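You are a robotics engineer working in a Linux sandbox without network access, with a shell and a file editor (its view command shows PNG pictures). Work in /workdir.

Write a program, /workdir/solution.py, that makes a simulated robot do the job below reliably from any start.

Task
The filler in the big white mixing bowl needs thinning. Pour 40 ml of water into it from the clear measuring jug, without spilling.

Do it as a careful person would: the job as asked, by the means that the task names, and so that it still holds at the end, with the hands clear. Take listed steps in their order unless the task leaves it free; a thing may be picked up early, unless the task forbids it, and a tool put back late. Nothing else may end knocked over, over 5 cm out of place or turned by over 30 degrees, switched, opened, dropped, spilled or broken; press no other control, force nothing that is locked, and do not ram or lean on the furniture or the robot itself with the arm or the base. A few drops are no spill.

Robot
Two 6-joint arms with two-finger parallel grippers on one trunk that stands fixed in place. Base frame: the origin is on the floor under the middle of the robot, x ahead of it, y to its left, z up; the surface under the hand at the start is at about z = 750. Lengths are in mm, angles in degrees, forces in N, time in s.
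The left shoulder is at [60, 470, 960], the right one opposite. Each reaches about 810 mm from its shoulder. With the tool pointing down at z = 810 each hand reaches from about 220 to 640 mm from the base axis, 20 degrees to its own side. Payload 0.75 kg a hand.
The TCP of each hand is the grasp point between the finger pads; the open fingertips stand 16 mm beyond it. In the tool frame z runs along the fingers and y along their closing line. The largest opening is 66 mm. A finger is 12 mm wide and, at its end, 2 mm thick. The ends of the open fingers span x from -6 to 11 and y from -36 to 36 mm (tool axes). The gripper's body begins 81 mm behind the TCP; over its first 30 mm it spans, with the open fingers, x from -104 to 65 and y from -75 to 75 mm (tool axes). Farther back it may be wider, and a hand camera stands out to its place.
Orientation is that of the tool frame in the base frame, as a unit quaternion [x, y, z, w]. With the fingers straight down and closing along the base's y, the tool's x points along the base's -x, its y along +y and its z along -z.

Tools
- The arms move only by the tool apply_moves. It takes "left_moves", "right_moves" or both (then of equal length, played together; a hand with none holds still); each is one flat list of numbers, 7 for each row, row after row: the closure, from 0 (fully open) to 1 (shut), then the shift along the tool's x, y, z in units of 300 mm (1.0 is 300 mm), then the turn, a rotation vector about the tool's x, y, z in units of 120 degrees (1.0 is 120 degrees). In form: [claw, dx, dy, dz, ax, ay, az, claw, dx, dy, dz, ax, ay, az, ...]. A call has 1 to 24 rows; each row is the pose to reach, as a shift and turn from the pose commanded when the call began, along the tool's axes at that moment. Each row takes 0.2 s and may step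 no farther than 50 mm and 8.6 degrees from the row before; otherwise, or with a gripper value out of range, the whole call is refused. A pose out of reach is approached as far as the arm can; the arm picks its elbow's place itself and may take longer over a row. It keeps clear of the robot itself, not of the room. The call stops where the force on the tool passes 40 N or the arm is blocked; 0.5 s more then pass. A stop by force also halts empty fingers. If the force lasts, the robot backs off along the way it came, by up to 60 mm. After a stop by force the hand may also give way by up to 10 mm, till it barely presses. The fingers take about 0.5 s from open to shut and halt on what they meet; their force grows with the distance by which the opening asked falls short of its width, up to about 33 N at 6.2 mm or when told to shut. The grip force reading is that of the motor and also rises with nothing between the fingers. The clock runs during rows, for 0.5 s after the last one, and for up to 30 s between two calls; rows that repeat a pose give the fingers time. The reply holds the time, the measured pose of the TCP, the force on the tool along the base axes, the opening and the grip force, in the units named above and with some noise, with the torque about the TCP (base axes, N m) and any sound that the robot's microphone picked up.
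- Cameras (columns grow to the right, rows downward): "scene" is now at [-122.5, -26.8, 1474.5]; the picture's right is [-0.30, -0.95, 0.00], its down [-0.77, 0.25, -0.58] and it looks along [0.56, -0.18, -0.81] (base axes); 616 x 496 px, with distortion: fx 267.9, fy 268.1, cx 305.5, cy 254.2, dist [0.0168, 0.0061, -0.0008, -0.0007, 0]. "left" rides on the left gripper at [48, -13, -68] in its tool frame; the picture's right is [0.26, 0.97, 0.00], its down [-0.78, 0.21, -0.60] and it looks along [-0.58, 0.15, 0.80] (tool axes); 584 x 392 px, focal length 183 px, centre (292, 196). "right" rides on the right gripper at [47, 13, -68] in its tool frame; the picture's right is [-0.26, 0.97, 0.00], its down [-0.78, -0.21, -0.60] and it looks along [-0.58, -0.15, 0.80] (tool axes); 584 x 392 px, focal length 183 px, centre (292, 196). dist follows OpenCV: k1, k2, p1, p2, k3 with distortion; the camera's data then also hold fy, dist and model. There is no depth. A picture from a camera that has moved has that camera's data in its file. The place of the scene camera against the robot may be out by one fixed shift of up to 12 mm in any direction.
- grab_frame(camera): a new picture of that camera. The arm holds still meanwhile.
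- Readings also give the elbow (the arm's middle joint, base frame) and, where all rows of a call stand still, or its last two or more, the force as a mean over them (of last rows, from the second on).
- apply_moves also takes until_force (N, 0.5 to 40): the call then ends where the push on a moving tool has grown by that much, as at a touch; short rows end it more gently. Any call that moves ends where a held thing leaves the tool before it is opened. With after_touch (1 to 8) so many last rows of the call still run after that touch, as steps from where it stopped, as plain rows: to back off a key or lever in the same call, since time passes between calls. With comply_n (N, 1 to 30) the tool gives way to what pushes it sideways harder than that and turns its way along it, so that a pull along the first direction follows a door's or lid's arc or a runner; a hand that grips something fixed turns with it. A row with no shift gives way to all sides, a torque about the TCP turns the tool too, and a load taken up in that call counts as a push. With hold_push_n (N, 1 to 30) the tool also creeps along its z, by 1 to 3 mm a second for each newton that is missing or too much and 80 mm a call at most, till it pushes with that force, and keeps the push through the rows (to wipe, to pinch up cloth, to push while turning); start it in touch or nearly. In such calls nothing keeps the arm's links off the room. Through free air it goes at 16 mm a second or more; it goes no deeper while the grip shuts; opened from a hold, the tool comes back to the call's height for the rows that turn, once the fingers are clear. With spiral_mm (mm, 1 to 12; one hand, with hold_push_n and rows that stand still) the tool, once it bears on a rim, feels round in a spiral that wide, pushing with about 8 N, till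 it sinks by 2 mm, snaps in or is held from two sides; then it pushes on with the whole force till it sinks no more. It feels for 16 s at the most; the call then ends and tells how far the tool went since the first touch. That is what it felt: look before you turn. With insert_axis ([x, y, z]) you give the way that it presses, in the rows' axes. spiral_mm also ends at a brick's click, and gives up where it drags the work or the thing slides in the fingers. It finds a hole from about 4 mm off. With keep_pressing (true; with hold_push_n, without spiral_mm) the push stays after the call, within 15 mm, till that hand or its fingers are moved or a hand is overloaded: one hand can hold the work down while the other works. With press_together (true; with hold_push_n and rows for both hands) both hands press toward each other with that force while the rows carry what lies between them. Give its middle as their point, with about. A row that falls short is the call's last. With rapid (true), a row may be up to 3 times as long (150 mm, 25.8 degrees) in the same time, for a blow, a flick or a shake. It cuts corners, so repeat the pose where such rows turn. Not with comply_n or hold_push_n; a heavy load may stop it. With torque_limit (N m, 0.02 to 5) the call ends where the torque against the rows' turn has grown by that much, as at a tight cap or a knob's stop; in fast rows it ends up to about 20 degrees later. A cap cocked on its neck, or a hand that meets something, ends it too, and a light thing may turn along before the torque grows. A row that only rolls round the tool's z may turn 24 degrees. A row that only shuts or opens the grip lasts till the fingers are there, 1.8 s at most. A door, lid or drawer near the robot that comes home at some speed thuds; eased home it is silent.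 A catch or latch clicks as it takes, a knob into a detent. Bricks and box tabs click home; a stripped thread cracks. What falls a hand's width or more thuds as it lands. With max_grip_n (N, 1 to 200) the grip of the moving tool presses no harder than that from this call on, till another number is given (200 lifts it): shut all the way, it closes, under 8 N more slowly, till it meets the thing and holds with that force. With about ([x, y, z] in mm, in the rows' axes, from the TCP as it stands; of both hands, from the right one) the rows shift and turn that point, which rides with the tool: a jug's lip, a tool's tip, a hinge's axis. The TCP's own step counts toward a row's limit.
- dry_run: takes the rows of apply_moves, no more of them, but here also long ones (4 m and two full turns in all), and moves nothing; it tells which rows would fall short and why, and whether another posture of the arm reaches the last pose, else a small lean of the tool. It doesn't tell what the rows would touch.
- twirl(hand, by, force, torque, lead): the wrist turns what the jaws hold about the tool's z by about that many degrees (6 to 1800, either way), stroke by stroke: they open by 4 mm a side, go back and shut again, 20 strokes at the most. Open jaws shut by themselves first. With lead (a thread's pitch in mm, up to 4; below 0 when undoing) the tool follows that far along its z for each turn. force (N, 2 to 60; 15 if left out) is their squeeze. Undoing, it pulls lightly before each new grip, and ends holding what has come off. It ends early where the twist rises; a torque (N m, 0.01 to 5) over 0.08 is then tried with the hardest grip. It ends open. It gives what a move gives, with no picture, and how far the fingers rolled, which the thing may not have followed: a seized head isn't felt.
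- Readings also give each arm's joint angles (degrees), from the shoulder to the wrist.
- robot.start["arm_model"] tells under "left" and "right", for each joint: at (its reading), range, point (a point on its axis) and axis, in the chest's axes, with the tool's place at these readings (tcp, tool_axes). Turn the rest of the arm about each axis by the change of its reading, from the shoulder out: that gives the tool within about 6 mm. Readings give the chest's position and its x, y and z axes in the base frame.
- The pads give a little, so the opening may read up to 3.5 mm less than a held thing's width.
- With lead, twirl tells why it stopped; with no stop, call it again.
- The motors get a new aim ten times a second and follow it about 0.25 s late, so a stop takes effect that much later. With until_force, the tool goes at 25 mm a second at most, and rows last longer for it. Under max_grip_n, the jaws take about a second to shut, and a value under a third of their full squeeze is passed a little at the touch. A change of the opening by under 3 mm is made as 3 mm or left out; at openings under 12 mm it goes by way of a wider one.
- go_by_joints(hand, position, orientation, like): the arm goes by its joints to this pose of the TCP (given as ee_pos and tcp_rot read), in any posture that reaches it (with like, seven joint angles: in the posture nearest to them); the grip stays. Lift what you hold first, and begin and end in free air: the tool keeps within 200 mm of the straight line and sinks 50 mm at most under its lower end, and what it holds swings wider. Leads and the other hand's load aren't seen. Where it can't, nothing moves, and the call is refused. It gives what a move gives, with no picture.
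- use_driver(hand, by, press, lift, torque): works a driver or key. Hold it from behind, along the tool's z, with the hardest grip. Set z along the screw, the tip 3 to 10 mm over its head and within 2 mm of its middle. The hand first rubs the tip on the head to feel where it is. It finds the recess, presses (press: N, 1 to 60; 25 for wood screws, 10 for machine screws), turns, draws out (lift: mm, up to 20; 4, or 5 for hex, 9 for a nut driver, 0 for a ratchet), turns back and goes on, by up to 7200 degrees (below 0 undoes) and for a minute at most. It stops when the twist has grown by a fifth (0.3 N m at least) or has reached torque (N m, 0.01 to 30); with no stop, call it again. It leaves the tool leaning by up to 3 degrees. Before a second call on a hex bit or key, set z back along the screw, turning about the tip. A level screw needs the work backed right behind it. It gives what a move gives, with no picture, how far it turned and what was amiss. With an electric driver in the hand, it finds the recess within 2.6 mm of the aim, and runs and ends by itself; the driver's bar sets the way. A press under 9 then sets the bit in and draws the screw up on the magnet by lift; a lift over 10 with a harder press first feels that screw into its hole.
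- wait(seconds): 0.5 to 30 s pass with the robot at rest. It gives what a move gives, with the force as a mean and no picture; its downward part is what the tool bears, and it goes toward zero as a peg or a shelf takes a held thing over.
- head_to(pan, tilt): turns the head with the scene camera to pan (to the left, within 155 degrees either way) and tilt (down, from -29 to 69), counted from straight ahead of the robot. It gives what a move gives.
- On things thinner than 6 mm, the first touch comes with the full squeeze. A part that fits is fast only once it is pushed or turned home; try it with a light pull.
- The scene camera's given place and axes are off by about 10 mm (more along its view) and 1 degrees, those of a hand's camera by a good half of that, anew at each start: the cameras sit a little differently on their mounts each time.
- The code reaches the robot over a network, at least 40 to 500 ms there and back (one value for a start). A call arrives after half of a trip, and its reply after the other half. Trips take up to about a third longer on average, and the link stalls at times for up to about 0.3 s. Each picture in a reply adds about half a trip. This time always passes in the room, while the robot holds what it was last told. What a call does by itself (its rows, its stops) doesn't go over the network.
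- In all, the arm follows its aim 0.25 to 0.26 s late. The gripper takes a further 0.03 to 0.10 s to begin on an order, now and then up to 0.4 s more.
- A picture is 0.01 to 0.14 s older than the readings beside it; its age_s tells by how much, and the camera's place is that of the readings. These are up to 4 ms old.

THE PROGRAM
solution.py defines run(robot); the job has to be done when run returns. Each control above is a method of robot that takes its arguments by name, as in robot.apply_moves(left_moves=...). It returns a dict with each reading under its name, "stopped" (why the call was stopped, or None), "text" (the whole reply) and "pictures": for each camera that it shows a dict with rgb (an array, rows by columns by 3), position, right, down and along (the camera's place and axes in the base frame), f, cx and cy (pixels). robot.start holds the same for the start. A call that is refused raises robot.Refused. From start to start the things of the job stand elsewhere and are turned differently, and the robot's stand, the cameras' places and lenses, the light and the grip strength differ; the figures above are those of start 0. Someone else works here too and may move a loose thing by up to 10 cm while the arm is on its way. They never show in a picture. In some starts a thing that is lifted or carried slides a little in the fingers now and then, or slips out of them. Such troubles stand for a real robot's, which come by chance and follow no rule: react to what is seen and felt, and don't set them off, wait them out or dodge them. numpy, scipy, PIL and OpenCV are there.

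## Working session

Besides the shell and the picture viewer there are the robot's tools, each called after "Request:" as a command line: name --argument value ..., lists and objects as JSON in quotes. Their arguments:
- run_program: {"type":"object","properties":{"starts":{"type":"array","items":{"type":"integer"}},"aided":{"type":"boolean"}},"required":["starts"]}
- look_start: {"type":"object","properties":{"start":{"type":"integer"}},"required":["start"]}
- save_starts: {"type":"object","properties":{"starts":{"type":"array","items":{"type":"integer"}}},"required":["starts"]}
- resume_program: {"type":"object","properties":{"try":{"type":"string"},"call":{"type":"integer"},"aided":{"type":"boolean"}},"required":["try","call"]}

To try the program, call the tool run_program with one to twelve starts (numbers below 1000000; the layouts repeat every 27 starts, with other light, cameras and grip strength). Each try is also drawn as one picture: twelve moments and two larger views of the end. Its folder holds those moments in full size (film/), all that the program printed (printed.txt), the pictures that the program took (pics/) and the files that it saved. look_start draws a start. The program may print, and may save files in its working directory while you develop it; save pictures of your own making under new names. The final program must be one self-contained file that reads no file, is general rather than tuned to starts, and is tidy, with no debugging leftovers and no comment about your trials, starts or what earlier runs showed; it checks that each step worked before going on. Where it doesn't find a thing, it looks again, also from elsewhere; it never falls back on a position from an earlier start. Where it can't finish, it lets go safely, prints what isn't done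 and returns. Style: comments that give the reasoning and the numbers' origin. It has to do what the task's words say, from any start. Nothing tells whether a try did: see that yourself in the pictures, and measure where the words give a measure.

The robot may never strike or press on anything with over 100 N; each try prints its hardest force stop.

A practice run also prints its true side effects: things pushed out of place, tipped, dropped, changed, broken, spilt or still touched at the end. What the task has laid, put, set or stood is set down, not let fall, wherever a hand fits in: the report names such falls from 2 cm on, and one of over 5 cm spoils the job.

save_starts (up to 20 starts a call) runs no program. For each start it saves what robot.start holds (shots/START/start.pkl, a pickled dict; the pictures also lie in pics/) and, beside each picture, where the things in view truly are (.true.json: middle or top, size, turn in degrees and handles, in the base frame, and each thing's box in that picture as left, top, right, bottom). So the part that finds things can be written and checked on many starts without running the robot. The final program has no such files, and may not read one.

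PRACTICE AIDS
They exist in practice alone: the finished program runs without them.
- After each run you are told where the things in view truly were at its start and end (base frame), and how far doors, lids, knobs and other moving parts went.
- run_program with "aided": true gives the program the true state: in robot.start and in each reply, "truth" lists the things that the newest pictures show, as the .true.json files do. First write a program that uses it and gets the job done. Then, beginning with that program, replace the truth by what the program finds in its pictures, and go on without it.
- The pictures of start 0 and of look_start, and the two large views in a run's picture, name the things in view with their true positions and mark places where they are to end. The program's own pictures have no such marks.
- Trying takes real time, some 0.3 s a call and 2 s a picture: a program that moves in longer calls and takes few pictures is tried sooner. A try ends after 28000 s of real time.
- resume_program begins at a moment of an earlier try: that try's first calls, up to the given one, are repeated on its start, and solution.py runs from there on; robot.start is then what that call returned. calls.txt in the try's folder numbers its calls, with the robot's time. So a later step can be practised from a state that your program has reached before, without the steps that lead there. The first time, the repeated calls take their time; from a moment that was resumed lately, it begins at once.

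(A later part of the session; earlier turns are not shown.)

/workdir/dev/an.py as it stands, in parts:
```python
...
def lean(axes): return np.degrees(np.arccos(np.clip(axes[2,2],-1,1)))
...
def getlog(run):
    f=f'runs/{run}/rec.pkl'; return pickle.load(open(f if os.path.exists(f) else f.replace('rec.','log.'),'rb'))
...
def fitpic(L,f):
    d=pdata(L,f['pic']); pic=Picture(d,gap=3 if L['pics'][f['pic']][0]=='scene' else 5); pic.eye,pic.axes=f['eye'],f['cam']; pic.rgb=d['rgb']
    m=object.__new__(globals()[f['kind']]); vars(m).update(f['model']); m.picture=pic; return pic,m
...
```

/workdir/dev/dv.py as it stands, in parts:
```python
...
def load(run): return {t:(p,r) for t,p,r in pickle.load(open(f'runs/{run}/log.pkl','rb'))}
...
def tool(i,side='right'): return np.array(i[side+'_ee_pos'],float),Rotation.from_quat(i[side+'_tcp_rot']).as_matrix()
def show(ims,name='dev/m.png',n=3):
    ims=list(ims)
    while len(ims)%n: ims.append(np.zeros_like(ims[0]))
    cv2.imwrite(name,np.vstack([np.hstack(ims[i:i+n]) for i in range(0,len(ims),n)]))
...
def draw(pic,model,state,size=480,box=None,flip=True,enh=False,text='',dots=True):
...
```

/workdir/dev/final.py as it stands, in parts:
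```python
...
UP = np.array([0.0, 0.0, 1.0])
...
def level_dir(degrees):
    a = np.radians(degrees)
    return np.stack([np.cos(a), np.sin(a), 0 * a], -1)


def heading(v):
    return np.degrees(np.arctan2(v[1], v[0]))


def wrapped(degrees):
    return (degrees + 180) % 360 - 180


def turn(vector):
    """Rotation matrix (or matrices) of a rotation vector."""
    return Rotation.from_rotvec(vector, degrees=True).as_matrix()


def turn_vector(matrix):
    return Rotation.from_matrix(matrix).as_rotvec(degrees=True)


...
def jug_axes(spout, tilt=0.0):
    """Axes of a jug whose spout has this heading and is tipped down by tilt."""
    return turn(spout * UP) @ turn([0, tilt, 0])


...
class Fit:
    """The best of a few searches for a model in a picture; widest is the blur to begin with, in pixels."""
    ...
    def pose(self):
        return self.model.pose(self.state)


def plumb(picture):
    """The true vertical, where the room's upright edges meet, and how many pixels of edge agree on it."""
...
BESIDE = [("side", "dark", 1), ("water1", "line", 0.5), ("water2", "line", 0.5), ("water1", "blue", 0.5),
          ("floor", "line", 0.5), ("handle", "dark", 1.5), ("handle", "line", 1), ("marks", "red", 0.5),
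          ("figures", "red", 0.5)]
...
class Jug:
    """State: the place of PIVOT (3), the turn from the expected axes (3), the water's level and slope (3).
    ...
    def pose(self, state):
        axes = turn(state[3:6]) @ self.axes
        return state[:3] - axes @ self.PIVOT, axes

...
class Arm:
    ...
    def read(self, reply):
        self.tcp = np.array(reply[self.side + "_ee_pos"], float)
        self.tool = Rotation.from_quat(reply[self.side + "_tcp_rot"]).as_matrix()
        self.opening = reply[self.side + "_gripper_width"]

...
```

View /workdir/runs/050_start546/film.png

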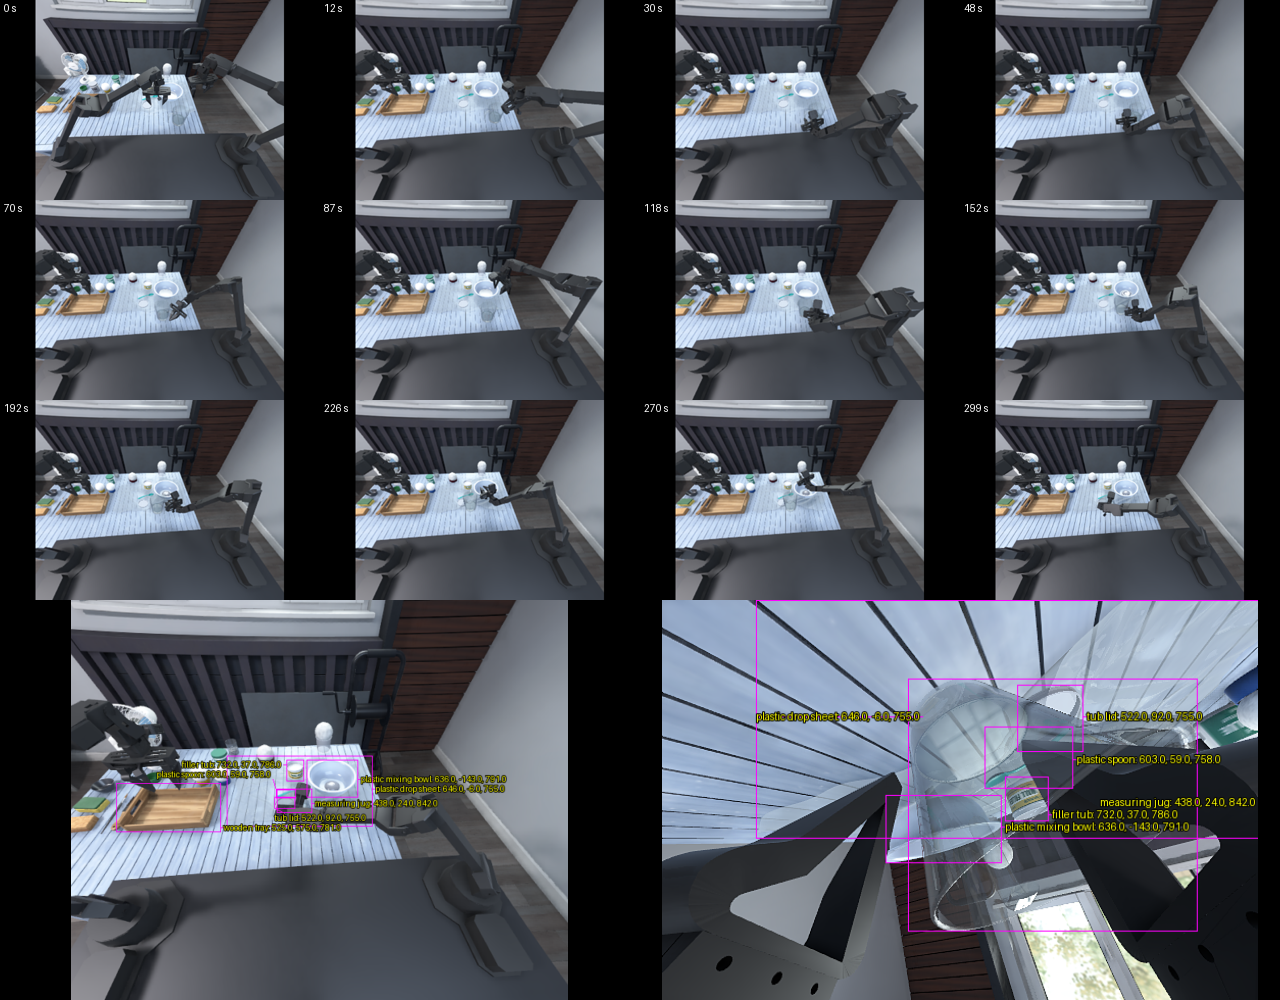

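View /workdir/runs/050_start552/film.png

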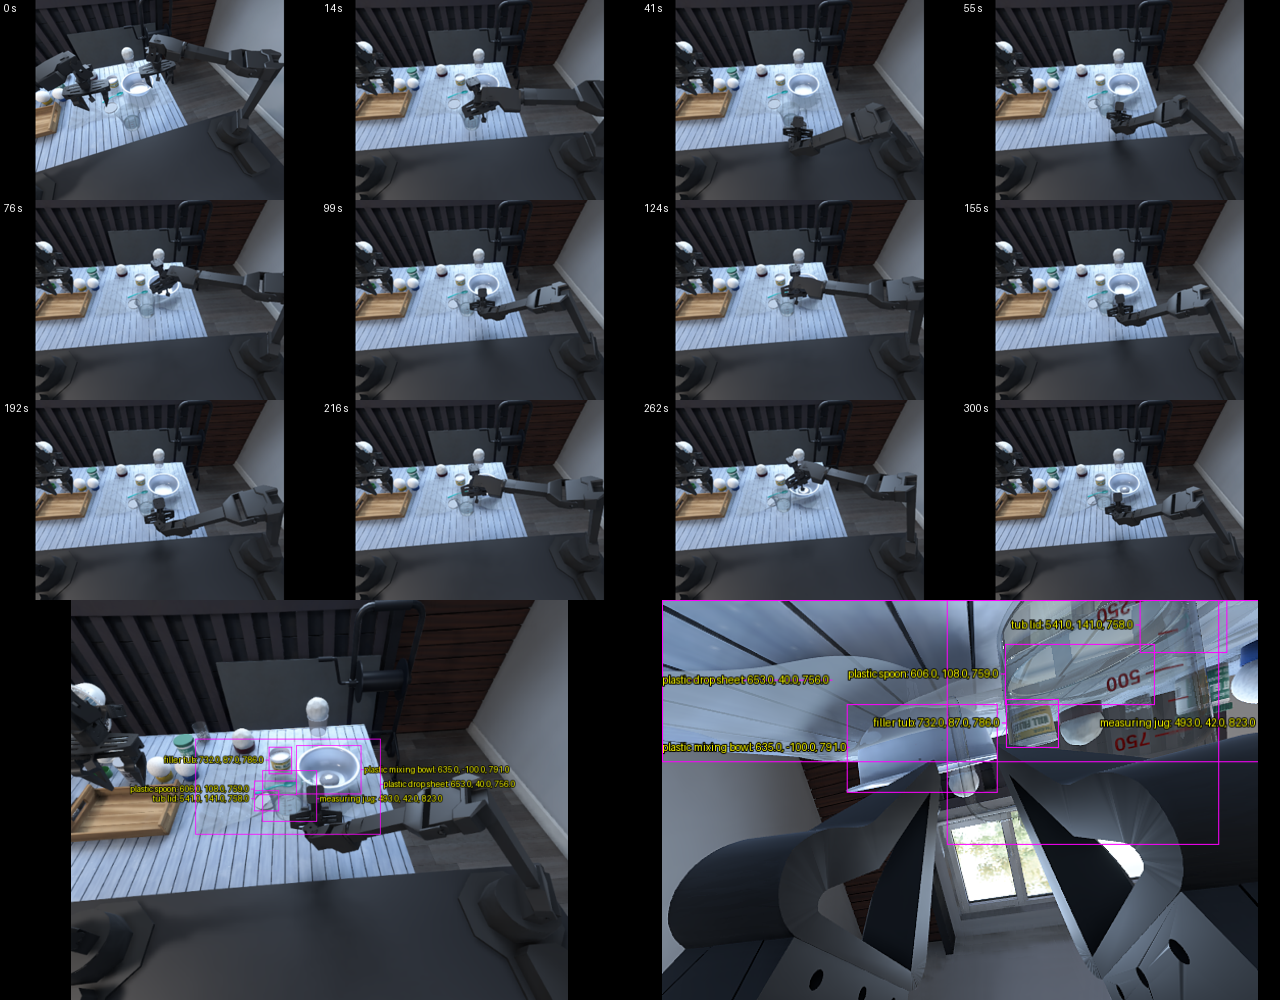

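```bash
cd /workdir; cat > dev/b18.py <<'E'
exec(open('dev/an.py').read())
ims=[]
for r,ns in (('546',(15,17)),('552',(7,12)),('553',(21,25))):
    L=getlog('050_start'+r); print(r,[f['state'].round(1) for f in L['fits'] if f['kind']=='Fingers'])
    f=L['fits'][ns[0]]; pic,m=fitpic(L,f); print(f['where'],f['pic'],m.pose(m.expected)[0],pic.eye)
    ims.append(draw(pic,m,m.expected,size=600,box=(292,196,230),text=r+' expected'))
    f=L['fits'][ns[1]]; pic,m=fitpic(L,f); ims.append(draw(pic,m,f['state'],size=600,box=(292,196,230),text='fit'))
show([im[45:555] for im in ims[0::2]+ims[1::2]],n=3)
E
python3 dev/b18.py
```

```text
546 [array([ 0.9,  3.6, -1.2, -0. ,  0. , -0.1])]
spot_beside 7 [334.1 -98.1 750. ] [ 135.  -118.4  902.4]
552 [array([-4.3,  5.7,  3.3,  0.2,  0.2, -0.2])]
spot_beside 2 [298.2   1.8 750. ] [115.  -70.7 904.5]
553 [array([-4.8,  8. ,  5.3, -0.1, -0.1, -0.4])]
spot_beside 6 [382.4 -83.3 750. ] [ 196.2 -133.2  904.9]
```

View /workdir/dev/m.png

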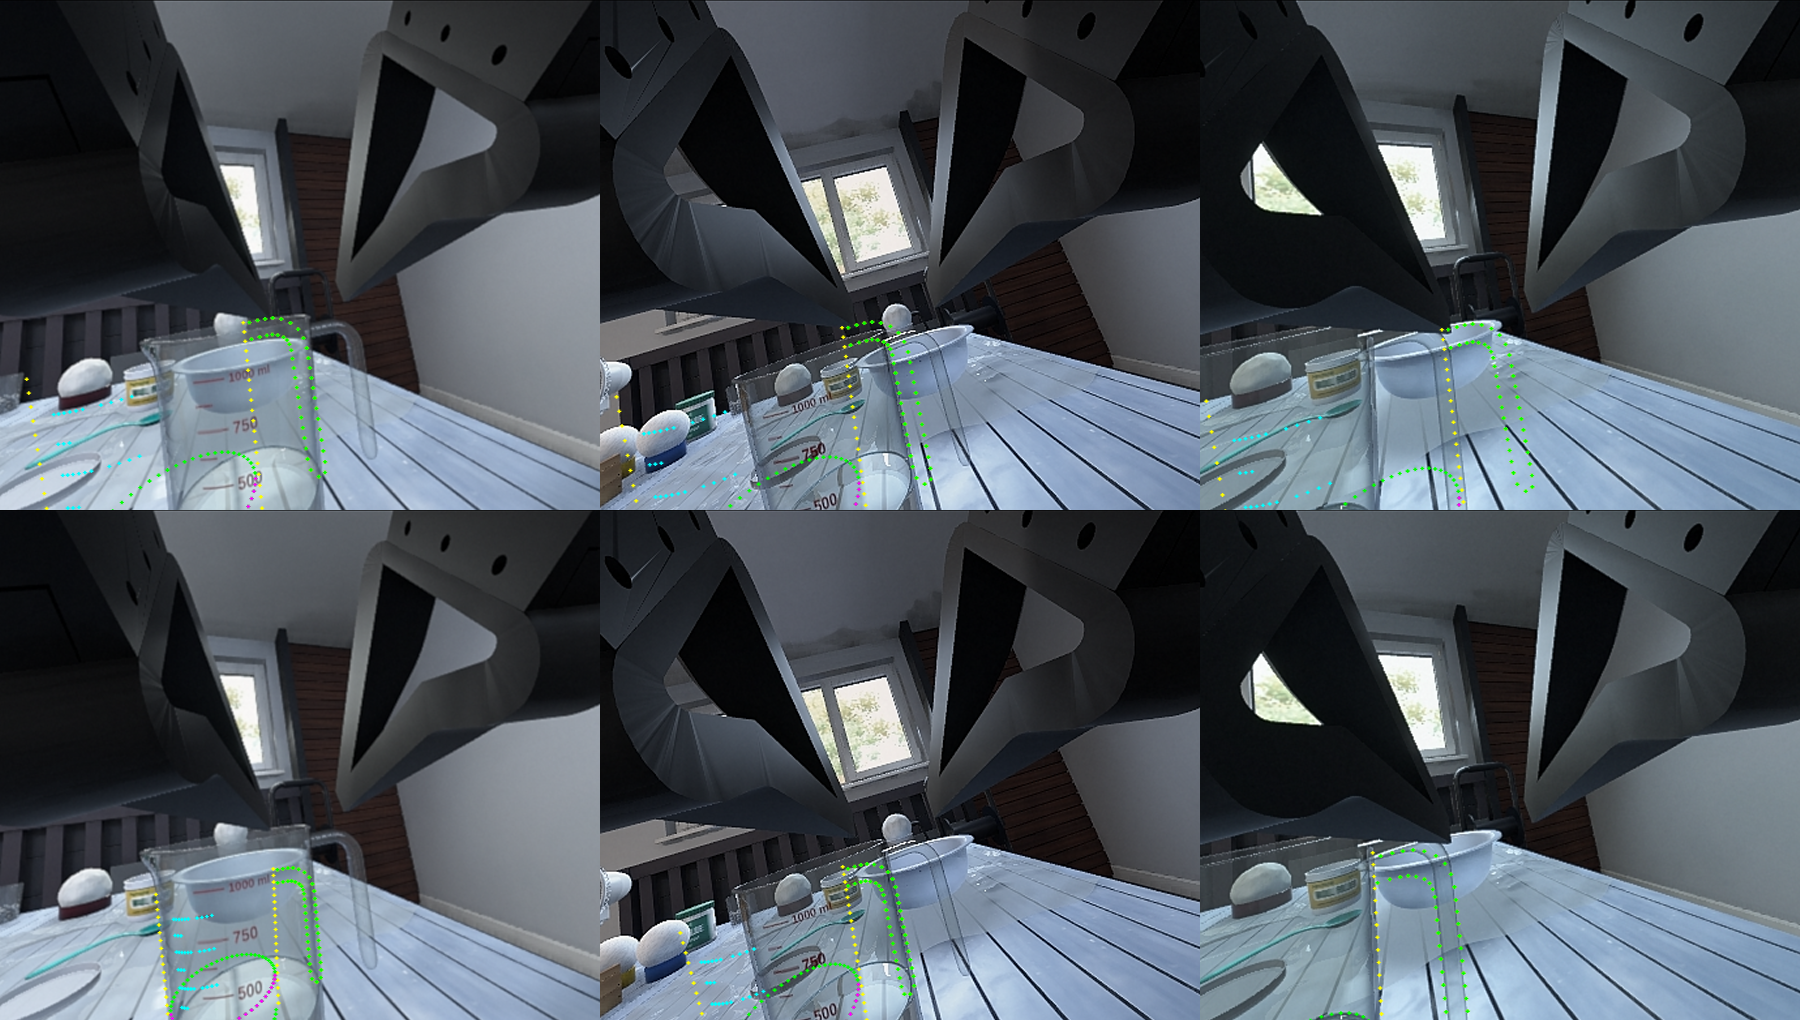

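```bash
cd /workdir; cat > dev/b19.py <<'E'
exec(open('dev/an.py').read())
import re
TR={}
def start_truth(n):
    n=n%27
    if n not in TR:
        for f in glob.glob(f'shots/{n}/pics/*.true.json'):
            d=json.load(open(f)); d=d if isinstance(d,list) else d.get('things',d)
            for t in d:
                if t['name']=='measuring jug': TR[n]=(np.array(t['centre'])-11.5*level_dir(t['yaw']))*[1,1,0]+[0,0,750],t['yaw']+180
    return TR[n]
def pose(g):
    ax=turn(g['state'][3:6])@g['model']['axes']; return g['state'][:3]-ax@[0,0,60],ax
def upright(v): return Rotation.align_vectors([UP],[v])[0].as_matrix()
if __name__=='__main__':
  E=[]
  for r in sys.argv[1:]:
    try: L=getlog(r)
    except Exception: continue
    b0,h0=start_truth(int(r[-3:])); first=min([f['pic'] for f in L['fits'] if f['where']=='spot_beside'],default=99)
    fs=[f for f in L['fits'] if f['where'] in('overview','spot_above') and f['pic']<first]; fs=[f for f in fs if f['pic']==fs[-1]['pic']]; g=max(fs,key=lambda f:f['merit'])
    b,ax=pose(g); P,R=tool(L['pics'][g['pic']][2]); T=upright(ax[:,2]); c=P+T@(b-P); e=g['eye']; c2=e+T@(b-e); c3=e+(c2-e)*(750-e[2])/(c2[2]-e[2])
    s=f"{r[-3:]} raw {(b-b0).round()} tcp {(c-b0).round()} eye {(c2-b0).round()} h {wrapped(heading(ax[:,0])-h0):.0f}"
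    side=[f for f in L['fits'] if f['where']=='spot_beside' and f['pic']==first]
    if side:
        g=max(side,key=lambda f:f['merit']); bb,aa=pose(g); pic,m=fitpic(L,g); up,v=plumb(pic); P,R=tool(L['pics'][first][2]); T=upright(up)
        s+=f" | side m{g['merit']:.0f} raw {(bb-b0).round()} plumbed {(P+T@(bb-P)-b0).round()} h {wrapped(heading(aa[:,0])-h0):.0f} lean {lean(aa):.1f}>{lean(T@aa):.1f} v{v:.0f}"
        if g['merit']>42: E.append(np.r_[b-b0,c-b0,c2-b0,bb-b0,P+T@(bb-P)-b0,bb-b,P+T@(bb-P)-c,P+T@(bb-P)-c2])
    print(s)
  print(np.sqrt((np.array(E)**2).mean(0)).reshape(-1,3))
E
python3 dev/b19.py $(ls runs | grep -E '^0(48|49|50)_' | tr '\n' ' ')
```

```text
403 raw [ -9. -13.  -4.] tcp [  1. -13.  -1.] eye [  3. -13.   2.] h -1 | side m66 raw [  1. -15.   4.] plumbed [  1. -15.   4.] h -3 lean 0.4>0.5 v826
405 raw [-4.  9.  5.] tcp [-0. -3.  1.] eye [ 1. -6. -0.] h -3 | side m61 raw [-14.   1. -12.] plumbed [-7. -6. -4.] h -3 lean 3.7>0.3 v501
416 raw [  9. -21.  -3.] tcp [ 9. -6. -2.] eye [ 9. -4. -1.] h 1 | side m68 raw [-4. 10. 12.] plumbed [-7.  5.  7.] h 4 lean 0.7>1.3 v572
433 raw [ -0. -21.  -4.] tcp [  6. -12.   0.] eye [  7. -10.   2.] h 1 | side m46 raw [ 13. -17.  13.] plumbed [  9. -16.   9.] h -2 lean 0.5>1.2 v329
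434 raw [-12.  -5.  -3.] tcp [-2. -5.  0.] eye [-0. -5.  3.] h -2 | side m48 raw [  7. -14.  -1.] plumbed [  8. -15.  -1.] h -4 lean 1.0>0.6 v458
436 raw [  6. -14.   5.] tcp [ 4. -8.  5.] eye [ 3. -6.  5.] h -1 | side m47 raw [ 4.  6. 11.] plumbed [1. 5. 9.] h 0 lean 0.6>0.7 v501
446 raw [2. 2. 9.] tcp [-7.  1.  7.] eye [-9.  1.  6.] h -0 | side m33 raw [-15.  -4.   6.] plumbed [-11.   5.   9.] h -1 lean 1.2>4.2 v478
453 raw [ -2. -15.   1.] tcp [ -0. -12.   2.] eye [ -0. -11.   3.] h 1 | side m60 raw [ 15. -11.  10.] plumbed [ 11. -10.   6.] h -1 lean 1.3>0.5 v452
516 raw [  3. -14.  -1.] tcp [ 3. -9.  0.] eye [ 3. -8.  0.] h -1 | side m46 raw [18. -7.  8.] plumbed [ 20. -15.   3.] h 1 lean 2.0>4.0 v319
518 raw [10.  0.  6.] tcp [1. 2. 3.] eye [-0.  3.  1.] h -0
519 raw [-12.   8.   6.] tcp [  4. -12.   3.] eye [  7. -16.   2.] h -8 | side m54 raw [-22. -23. -27.] plumbed [ -8. -38.  -9.] h -8 lean 6.3>0.5 v494
520 raw [ -0. -13.   1.] tcp [  6. -14.   3.] eye [  7. -15.   5.] h -7 | side m51 raw [10. -2. 14.] plumbed [  8. -12.   7.] h -3 lean 3.6>0.7 v367
521 raw [-27.   7.  -2.] tcp [ -6. -13.   0.] eye [ -3. -16.   5.] h -5 | side m52 raw [-22. -17. -30.] plumbed [ -6. -28. -13.] h -6 lean 5.7>0.4 v556
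522 raw [  1. -18.  -1.] tcp [  5. -13.   1.] eye [  6. -12.   2.] h -3 | side m49 raw [23. -4. 15.] plumbed [18. -9.  8.] h -2 lean 2.4>0.5 v396
525 raw [-30.   1.  -7.] tcp [-3. -3. -2.] eye [ 2. -4.  5.] h 1 | side m25 raw [ -9.   5. -16.] plumbed [ 3. 12. -3.] h -1 lean 3.0>6.5 v806
534 raw [ -2. -12.   1.] tcp [  0. -12.   2.] eye [  1. -11.   3.] h 1 | side m60 raw [ 16. -10.  10.] plumbed [12. -9.  6.] h -1 lean 1.3>0.4 v454
545 raw [11.  1.  6.] tcp [4. 2. 2.] eye [2. 2. 0.] h -3 | side m39 raw [ 1. 15. 10.] plumbed [-3. 11.  6.] h 2 lean 1.6>0.8 v505
546 raw [-27.   2.  -7.] tcp [ -5. -21.  -3.] eye [ -1. -25.   2.] h -8 | side m55 raw [-19. -24. -27.] plumbed [ -9. -40.  -9.] h -8 lean 5.9>0.3 v489
550 raw [-6.  1.  2.] tcp [-1. -6.  2.] eye [ 0. -7.  3.] h -4 | side m55 raw [-12.   6.  -8.] plumbed [-9. -4. -2.] h -4 lean 3.8>0.5 v512
552 raw [-32.  -5.  -9.] tcp [-5. -6. -1.] eye [ 0. -6.  5.] h 0 | side m29 raw [ 25.   1. -32.] plumbed [ 39.   8. -15.] h -5 lean 2.5>6.6 v864
553 raw [13.  9. 12.] tcp [-1.  3.  6.] eye [-4.  1.  3.] h 2 | side m33 raw [-27.  28.   9.] plumbed [-4. 27. 14.] h 15 lean 1.5>9.0 v371
555 raw [-16.  -2.   5.] tcp [  6. -18.   4.] eye [ 10. -22.   4.] h -5 | side m67 raw [-11. -26. -11.] plumbed [ -7. -34.  -2.] h -7 lean 3.6>0.5 v663
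558 raw [ 7. -4.  1.] tcp [1. 4. 1.] eye [0. 6. 0.] h 1 | side m50 raw [4. 2. 4.] plumbed [-0.  7.  4.] h -0 lean 2.2>0.8 v665
559 raw [-16.  15.   6.] tcp [-9. -4.  3.] eye [-8. -7.  4.] h -2 | side m65 raw [-23. -14. -17.] plumbed [-14. -18.  -9.] h -3 lean 4.0>0.4 v952
560 raw [-7. -9. -1.] tcp [  3. -10.   3.] eye [  5. -10.   5.] h -2 | side m48 raw [  7. -11.   5.] plumbed [  8. -13.   5.] h -3 lean 0.7>0.5 v511
561 raw [ -1. -15.   1.] tcp [ -0. -13.   2.] eye [  0. -13.   2.] h 1 | side m57 raw [ 15. -12.  13.] plumbed [ 10. -11.   9.] h 1 lean 1.5>0.3 v553
564 raw [ 4. -2.  8.] tcp [ 1. -7.  5.] eye [ 0. -8.  4.] h -1 | side m43 raw [-9.  6. -4.] plumbed [-8.  2. -2.] h -1 lean 1.9>0.6 v587
566 raw [1. 8. 2.] tcp [-3.  7.  1.] eye [-3.  7. -0.] h -1 | side m46 raw [-8.  6.  1.] plumbed [-9.  6.  1.] h 1 lean 1.0>1.2 v514
[[10.9 12.   3.8]
 [ 4.4 11.   2.5]
 [ 4.7 12.   3.1]
 [14.3 13.1 14. ]
 [ 9.8 18.   6.6]
 [12.3 16.2 15.2]
 [ 9.1 10.3  6.6]
 [ 9.5  8.7  7. ]]
```

```bash
cd /workdir; cat > dev/b20.py <<'E'
exec(open('dev/b19.py').read().split("if __name__")[0])
from multiprocessing import Pool
B2=BESIDE+[("rim1","line",.5),("rim2","line",.5)]
def job(r):
    L=getlog(r); rng=np.random.default_rng(0); out=[]; fs=L['fits']; cnt=0
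    for n,f in enumerate(fs):
        if f['where']!='spot_beside' or fs[n-1]['where']=='spot_beside': continue
        cnt+=1
        if cnt>(4 if r[-3:] in('546','552','553') else 2): break
        ov=[g for g in fs[:n] if g['where'] in('overview','spot_above')]; g=max([g for g in ov if g['pic']==ov[-1]['pic']],key=lambda g:g['merit'])
        b,ax=pose(g); T=upright(ax[:,2]); place=np.r_[(g['eye']+T@(b-g['eye']))[:2],750]; spout=heading((T@ax)[:,0])
        pic,m=fitpic(L,f); P,R=tool(L['pics'][f['pic']][2]); up,v=plumb(pic); T=upright(up).T; base=P+T@(place-P); axes=T@jug_axes(spout); lv=m.expected[6]
        s=f"{r[-3:]} p{f['pic']} old {f['merit']:.0f} v{v:.0f}"
        for looks in (B2,):
            a=Fit(pic,Jug(pic,base,axes,lv,[12,12,8,.4,.4,3,2,.05,.05],looks,1.0),rng,tries=4)
            s+=f" | {a.merit:.0f} d{(a.pose[0]-base).round().astype(int)} t{a.state[3:6].round().astype(int)}"
            w=Fit(pic,Jug(pic,base,axes,lv,[22,22,8,.4,.4,5,2,.05,.05],looks,1.5),rng,tries=4); s+=f" wide {w.merit:.0f}"
            fl=[Fit(pic,Jug(pic,base+90*level_dir(h),axes,lv,[12,12,8,.4,.4,3,2,.05,.05],looks,1.0),rng,tries=2) for h in heading(R[:,2])+np.array([0,70,-70])]
            s+=" false "+' '.join('%.0f'%x.merit for x in fl if np.linalg.norm(x.pose[0]-a.pose[0])>15)
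        out.append(s)
    return out
if __name__=='__main__':
    with Pool(2) as p:
        for o in p.imap(job,sys.argv[1:]): print('\n'.join(o),flush=True)
E
time python3 dev/b20.py 050_start546 050_start552 050_start553 049_start525 048_start446 050_start545 049_start519 050_start564 050_start555 049_start521
```

```text
546 p2 old 55 v489 | 67 d[ -8 -14  -9] t[0 0 2] wide 67 false 34 11 30
546 p7 old 21 v716 | 23 d[  5   3 -26] t[ 1  1 -3] wide 31 false 42 24 54
546 p10 old 28 v583 | 26 d[-8 15  3] t[ 2  1 -1] wide 28 false 40 15 22
546 p13 old 16 v1013 | 21 d[ -2  19 -19] t[ 0  0 -1] wide 22 false 28 14 22
552 p2 old 24 v864 | 31 d[ 22  14 -23] t[ 1  1 -1] wide 31 false 31 19 53
552 p7 old 18 v1173 | 22 d[  8  20 -20] t[ 1  1 -2] wide 51 false 29 21 52
552 p11 old 24 v743 | 24 d[ 26   9 -15] t[0 0 2] wide 25 false 32 19 45
552 p15 old 24 v673 | 25 d[-1 18 -5] t[ 1  0 -4] wide 23 false 32 17 44
553 p2 old 31 v371 | 30 d[-5 23 14] t[-1 -2  4] wide 31 false 20 19 15
553 p6 old 29 v451 | 31 d[22 16  9] t[-2 -1  0] wide 31 false 27 20 12
553 p11 old 10 v348 | 27 d[-19  23   2] t[-2 -1  6] wide 27 false 22 19 10
553 p15 old 25 v576 | 28 d[-7 26  9] t[0 1 3] wide 28 false 17 19 14
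525 p2 old 25 v806 | 29 d[-13  17 -16] t[ 1  1 -3] wide 28 false 36 18 59
525 p16 old 47 v291 | 49 d[13  6 20] t[ 0  3 -3] wide 49 false 12 13 28
446 p3 old 33 v478 | 41 d[-1 -4 -7] t[ 0 -1  6] wide 43 false 27 27 18
446 p15 old 40 v426 | 55 d[-6 -3 -5] t[0 0 3] wide 55 false 22 11 21
545 p2 old 39 v505 | 49 d[-7 10  7] t[ 0 -1  1] wide 49 false 23 32 13
545 p13 old 46 v383 | 55 d[-13  -4  -1] t[0 0 4] wide 55 false 23 15 22
519 p3 old 54 v494 | 63 d[-16 -22  -8] t[0 0 0] wide 63 false 15 11 31
519 p16 old 46 v332 | 44 d[39 14  8] t[ 0  0 -1] wide 44 false 15 12 39
564 p3 old 43 v587 | 49 d[-7 10 -3] t[0 0 3] wide 39 false 20 9 40
564 p13 old 49 v269 | 52 d[-8 -1  5] t[1 3 2] wide 52 false 16 14 33
555 p3 old 67 v663 | 75 d[-17 -13  -3] t[ 0  1 -2] wide 75 false 35 13 38
555 p15 old 49 v386 | 29 d[-10  18  19] t[ 0  2 -4] wide 29 false 17 8 24
521 p2 old 52 v556 | 59 d[ -4 -11 -12] t[-1  0 -1] wide 59 false 20 15 39
521 p15 old 18 v352 | 38 d[17 18 12] t[ 0  2 -4] wide 41 false 20 12 32
real	1m12.369s
user	2m6.643s
sys	0m8.273s
```

```bash
cd /workdir; cat > dev/b21.py <<'E'
exec(open('dev/b19.py').read().split("if __name__")[0])
from multiprocessing import Pool
B2=BESIDE+[("rim1","line",.5),("rim2","line",.5)]
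def firsts(L):
    fs=L['fits']
    for n,f in enumerate(fs):
        if f['where']!='spot_beside' or fs[n-1]['where']=='spot_beside': continue
        ov=[g for g in fs[:n] if g['where'] in('overview','spot_above')]; g=max([g for g in ov if g['pic']==ov[-1]['pic']],key=lambda g:g['merit'])
        b,ax=pose(g); T=upright(ax[:,2]); place=np.r_[(g['eye']+T@(b-g['eye']))[:2],750]; spout=heading((T@ax)[:,0])
        pic,m=fitpic(L,f); P,R=tool(L['pics'][f['pic']][2]); up,v=plumb(pic); T=upright(up).T
        yield f,pic,P,R,T,place,spout,m.expected[6]
def job(a):
    r,ps=a; L=getlog(r); rng=np.random.default_rng(0); out=[]; ims=[]
    for f,pic,P,R,T,place,spout,lv in firsts(L):
        if f['pic'] not in ps: continue
        base=P+T@(place-P); axes=T@jug_axes(spout); fl=[]
        for yaw in (-18,-12,-6,0,6,12,18):
            Y=T@turn(yaw*UP)@T.T; fl.append(Fit(pic,Jug(pic,P+Y@(base-P),Y@axes,lv,[12,12,8,.4,.4,3,2,.05,.05],B2,1.0),rng,tries=2))
        w=max(fl,key=lambda x:x.merit); b,A=w.pose; d=T.T@(b-base); h=heading(R[:,2]); i=L['pics'][f['pic']][2]
        out.append(f"{r[-3:]} p{f['pic']} {[round(x.merit) for x in fl]} ahead {d@level_dir(h):.0f} left {d@level_dir(h+90):.0f} up {d[2]:.0f} dh {wrapped(heading((T.T@A)[:,0])-spout):.0f} lean {lean(T.T@A):.1f} T{turn_vector(T).round()} j{np.array(i['right_joint angles']).round()}")
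        ims.append(draw(pic,w.model,w.state,size=450,box=(292,170,200),text=r[-3:]+' %d'%f['pic']))
    return out,ims
if __name__=='__main__':
    I=[]
    with Pool(2) as p:
        for o,ims in p.imap(job,[('050_start546',(7,10,13)),('050_start552',(2,11)),('050_start553',(2,6,11)),('049_start525',(2,)),('050_start555',(15,)),('049_start521',(15,)),('049_start519',(16,))]): print('\n'.join(o),flush=True); I+=ims
    show(I,n=4)
E
time python3 dev/b21.py
```

```text
546 p7 [29, 28, 27, 23, 24, 23, 22] ahead 12 left -44 up -11 dh -11 lean 1.8 T[5. 1. 0.] j[ 92.  21.   0. 115. -56.  83. 138.]
546 p10 [35, 55, 32, 26, 26, 24, 23] ahead -7 left -30 up -7 dh -3 lean 0.5 T[6. 2. 0.] j[ 79.  11.   0. 135. -82.  61. 141.]
546 p13 [33, 42, 48, 20, 21, 20, 19] ahead -14 left -28 up -3 dh -2 lean 0.8 T[6. 4. 0.] j[  53.    4.    0.  142. -138.   34.  156.]
552 p2 [47, 49, 53, 30, 27, 23, 24] ahead 13 left -30 up -11 dh -4 lean 0.3 T[-2.  4.  0.] j[ 96.  25.   0. 108. -63.  78. 133.]
552 p11 [35, 26, 23, 24, 23, 24, 22] ahead 11 left -32 up -11 dh -14 lean 0.3 T[-1.  4.  0.] j[ 77.  29.   0. 101. -76.  61. 123.]
553 p2 [9, 12, 27, 29, 28, 32, 29] ahead -9 left 23 up 12 dh 14 lean 2.5 T[0. 9. 0.] j[  72.    6.    0.  140. -102.   48.  142.]
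553 p6 [11, 35, 32, 32, 37, 36, 36] ahead -2 left 18 up 16 dh 7 lean 2.5 T[5. 6. 0.] j[ 84.  18.   0. 120. -68.  72. 136.]
553 p11 [13, 14, 24, 27, 27, 27, 31] ahead -21 left 24 up -5 dh 25 lean 1.8 T[2. 1. 0.] j[  57.   12.    0.  131. -114.   39.  142.]
525 p2 [49, 56, 59, 28, 28, 27, 28] ahead 11 left -31 up -12 dh -4 lean 0.6 T[-2.  4.  0.] j[ 96.  25.   0. 107. -64.  78. 133.]
555 p15 [27, 25, 29, 29, 25, 24, 20] ahead 16 left -10 up 20 dh -5 lean 2.5 T[-3. -3.  0.] j[   9.   42.    0.   75.   39.  112. -139.]
521 p15 [35, 38, 38, 38, 27, 19, 19] ahead -7 left -24 up 11 dh -5 lean 2.3 T[ 2. -0.  0.] j[  30.   40.    0.   79.   50.   99. -129.]
519 p16 [38, 46, 42, 43, 11, 11, 12] ahead -10 left -41 up 9 dh -3 lean 0.2 T[0. 5. 0.] j[  23.   22.    0.  113.   60.   80. -136.]
real	0m30.615s
user	0m59.565s
sys	0m0.819s
```

View /workdir/dev/m.png

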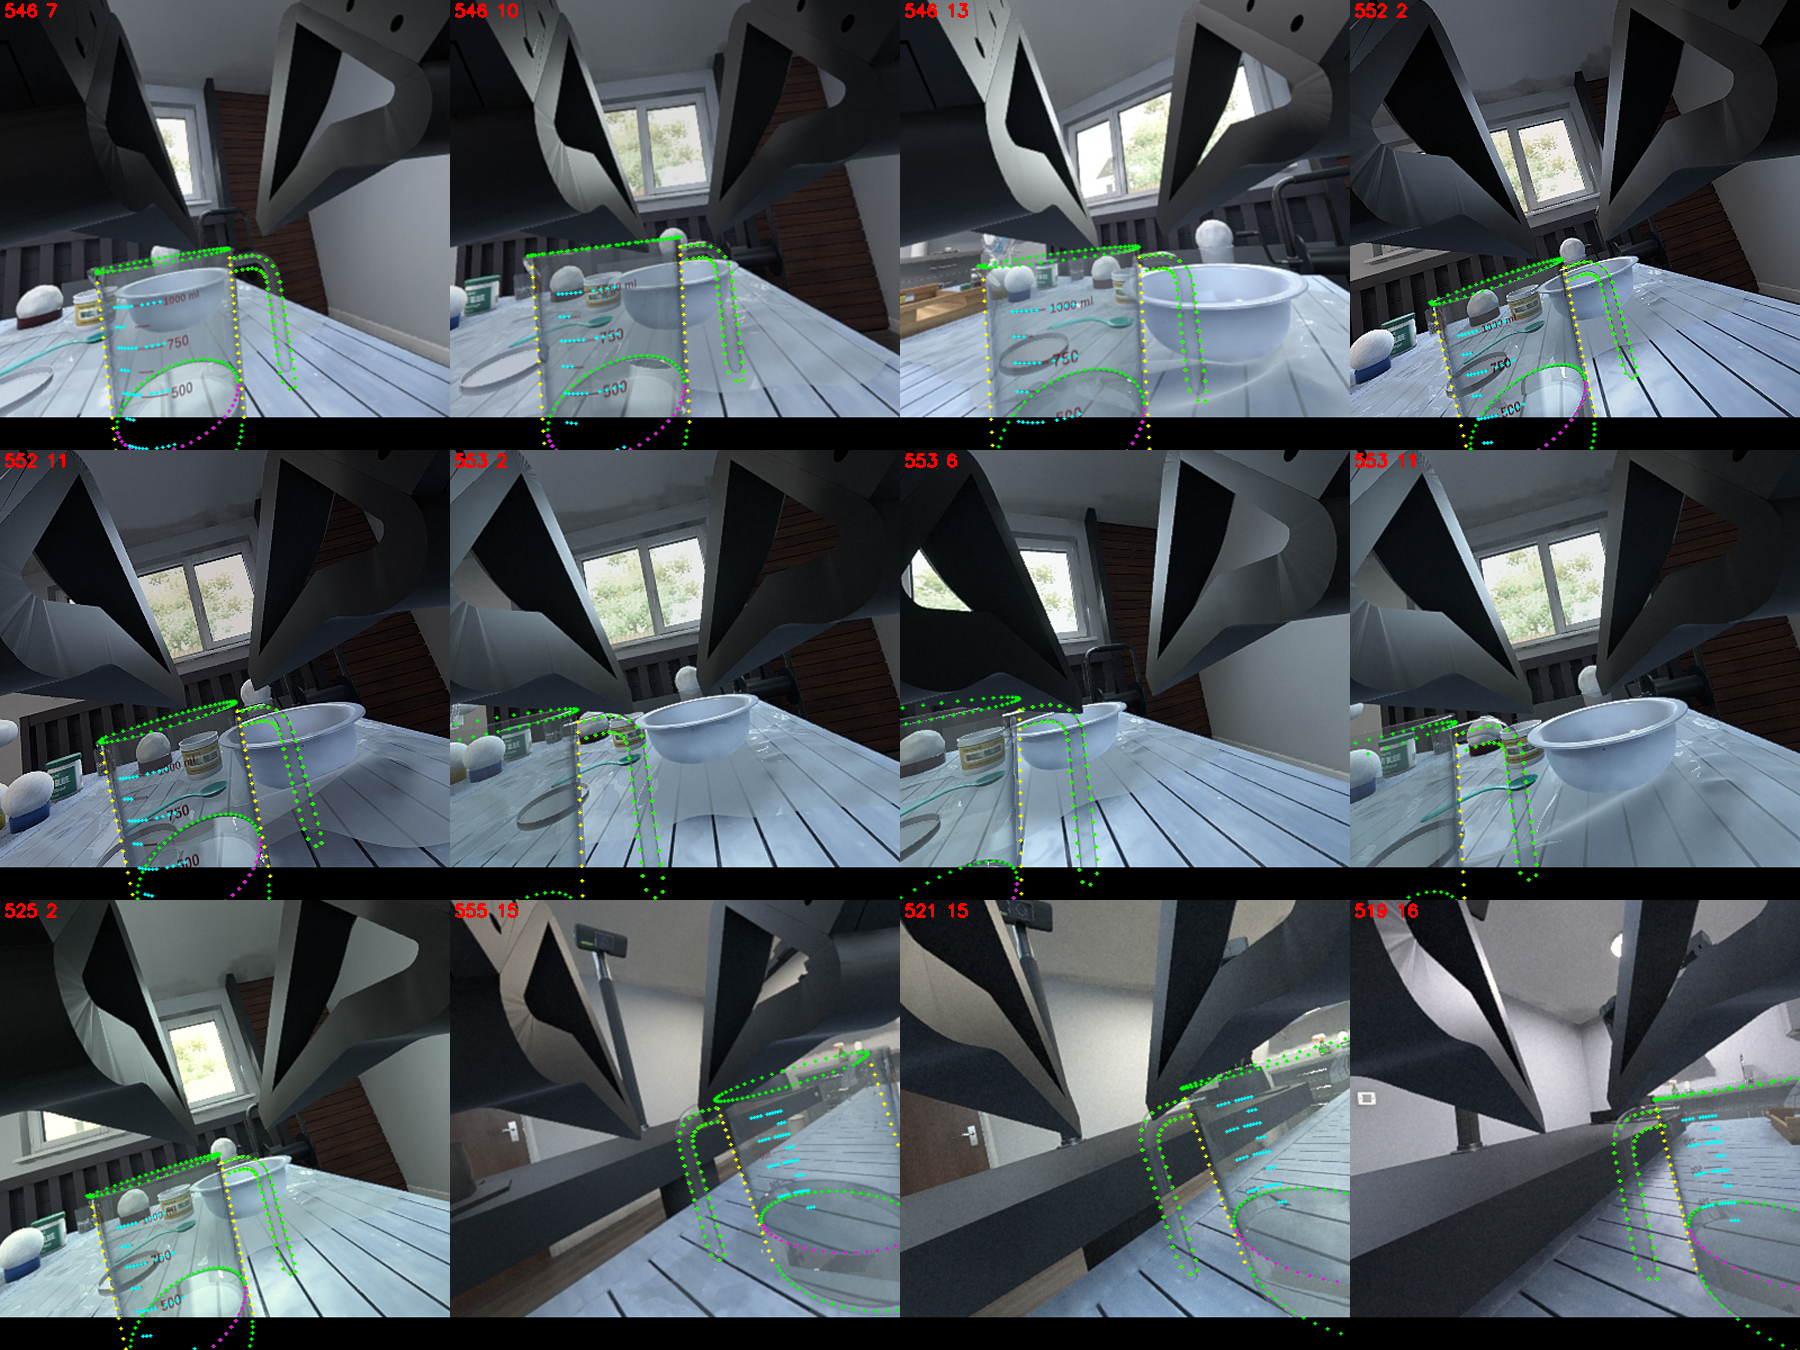

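```bash
cd /workdir; cat > dev/b22.py <<'E'
exec(open('dev/b21.py').read().split("def job")[0])
def look(pic,P,R,T,place,spout,lv,rng,widest=4):
    side=level_dir(heading(R[:,2])+90); axes=T@jug_axes(spout); fl=[]
    for off in range(-48,49,16):
        fl.append(Fit(pic,Jug(pic,P+T@(place+off*side-P),axes,lv,[9,9,9,.4,.4,4,2,.05,.05],B2,0.8),rng,widest=widest,tries=1))
    w=max(fl,key=lambda x:x.merit); z=Fit(pic,Jug(pic,*w.pose,lv,[5,5,5,.4,.4,3,2,.05,.05],B2,0.8),rng,widest=3,tries=2)
    return fl,max(w,z,key=lambda x:x.merit)
def job(r):
    L=getlog(r); rng=np.random.default_rng(0); out=[]
    for n,(f,pic,P,R,T,place,spout,lv) in enumerate(firsts(L)):
        if n>(3 if r[-3:] in('546','552','553') else 1): break
        t=time.time(); fl,w=look(pic,P,R,T,place,spout,lv,rng); t=time.time()-t; b,A=w.pose; d=T.T@(b-P)+P-place; h=heading(R[:,2])
        riv=max([x.merit for x in fl if np.linalg.norm(x.pose[0]-b)>20],default=0)
        far=look(pic,P,R,T,place+90*level_dir(h+rng.uniform(-180,180)),spout,lv,rng)[1]
        out.append(f"{r[-3:]} p{f['pic']} best {w.merit:.0f} hits {sum(x.merit>w.merit-6 for x in fl)} rival {riv:.0f} a{d@level_dir(h):.0f} l{d@level_dir(h+90):.0f} u{d[2]:.0f} dh {wrapped(heading((T.T@A)[:,0])-spout):.0f} lean {lean(T.T@A):.1f} moved {far.merit:.0f}/{np.linalg.norm(far.pose[0]-b):.0f} {t:.1f}s")
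    return out
if __name__=='__main__':
    with Pool(2) as p:
        for o in p.imap(job,sys.argv[1:]): print('\n'.join(o),flush=True)
E
time python3 dev/b22.py 050_start546 050_start552 050_start553 049_start525 048_start446 050_start545 049_start519 050_start564 050_start555 049_start521 050_start559 049_start516 050_start561 048_start433
```

```text
546 p2 best 67 hits 4 rival 32 a-10 l-14 u-9 dh 2 lean 0.5 moved 35/126 2.6s
546 p7 best 58 hits 2 rival 27 a7 l-45 u-9 dh 2 lean 0.4 moved 23/171 2.2s
546 p10 best 60 hits 3 rival 31 a-9 l-31 u-7 dh -0 lean 0.5 moved 25/52 2.7s
546 p13 best 49 hits 3 rival 20 a-14 l-27 u-2 dh -1 lean 0.6 moved 26/81 2.9s
552 p2 best 53 hits 3 rival 29 a13 l-30 u-11 dh -4 lean 0.2 moved 35/95 2.4s
552 p7 best 51 hits 3 rival 20 a9 l-32 u-4 dh -7 lean 0.2 moved 21/125 2.4s
552 p11 best 45 hits 2 rival 24 a9 l-33 u-11 dh -6 lean 0.0 moved 13/106 2.3s
552 p15 best 44 hits 3 rival 25 a9 l-30 u-10 dh -6 lean 0.1 moved 33/81 2.5s
553 p2 best 29 hits 4 rival 13 a-4 l24 u14 dh 4 lean 2.4 moved 17/136 2.7s
553 p6 best 35 hits 3 rival 15 a2 l18 u16 dh 4 lean 2.2 moved 35/52 2.5s
553 p11 best 32 hits 4 rival 12 a-11 l27 u2 dh 7 lean 2.3 moved 11/70 2.6s
553 p15 best 28 hits 4 rival 10 a-7 l25 u8 dh 3 lean 0.8 moved 24/109 2.6s
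525 p2 best 59 hits 3 rival 29 a11 l-31 u-12 dh -4 lean 0.6 moved 36/90 2.6s
525 p16 best 50 hits 3 rival 25 a-6 l-14 u19 dh -4 lean 3.0 moved 14/76 2.4s
446 p3 best 43 hits 3 rival 25 a-3 l0 u-7 dh 7 lean 1.4 moved 27/58 2.6s
446 p15 best 55 hits 5 rival 32 a3 l6 u-5 dh 3 lean 0.4 moved 55/0 2.3s
545 p2 best 49 hits 4 rival 23 a-5 l11 u7 dh 1 lean 0.6 moved 21/85 2.5s
545 p13 best 55 hits 4 rival 31 a6 l13 u-1 dh 4 lean 0.5 moved 55/0 2.4s
519 p3 best 63 hits 5 rival 14 a-19 l-19 u-7 dh -0 lean 0.3 moved 32/120 2.3s
519 p16 best 47 hits 3 rival 11 a-12 l-39 u13 dh -1 lean 0.3 moved 12/133 2.4s
564 p3 best 48 hits 3 rival 40 a-8 l11 u-2 dh 1 lean 1.2 moved 40/105 2.5s
564 p13 best 52 hits 4 rival 33 a4 l7 u5 dh 3 lean 2.6 moved 24/30 2.3s
555 p3 best 75 hits 5 rival 15 a-14 l-16 u-3 dh -2 lean 0.6 moved 38/88 2.3s
555 p15 best 29 hits 4 rival 20 a16 l-11 u21 dh -5 lean 1.4 moved 9/140 2.5s
521 p2 best 59 hits 3 rival 34 a-5 l-11 u-12 dh -1 lean 0.5 moved 41/86 2.5s
521 p15 best 41 hits 2 rival 17 a-10 l-22 u11 dh -4 lean 2.4 moved 18/95 2.7s
559 p2 best 74 hits 5 rival 26 a-6 l-11 u-10 dh -1 lean 0.8 moved 40/88 2.4s
559 p14 best 48 hits 4 rival 29 a-8 l-11 u5 dh -4 lean 0.3 moved 15/97 2.4s
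516 p2 best 51 hits 3 rival 25 a14 l-12 u3 dh 2 lean 3.9 moved 20/57 2.4s
516 p6 best 61 hits 4 rival 29 a7 l-2 u5 dh -0 lean 0.0 moved 41/80 2.5s
561 p2 best 56 hits 4 rival 21 a9 l-6 u9 dh -0 lean 0.1 moved 34/105 2.3s
561 p13 best 66 hits 4 rival 32 a6 l-3 u6 dh 1 lean 0.2 moved 67/0 2.4s
433 p2 best 49 hits 3 rival 31 a2 l-7 u7 dh -4 lean 0.5 moved 36/96 2.3s
433 p14 best 43 hits 0 rival 30 a-0 l6 u-5 dh 1 lean 3.5 moved 14/137 2.3s
real	1m27.702s
user	2m42.687s
sys	0m2.629s
```

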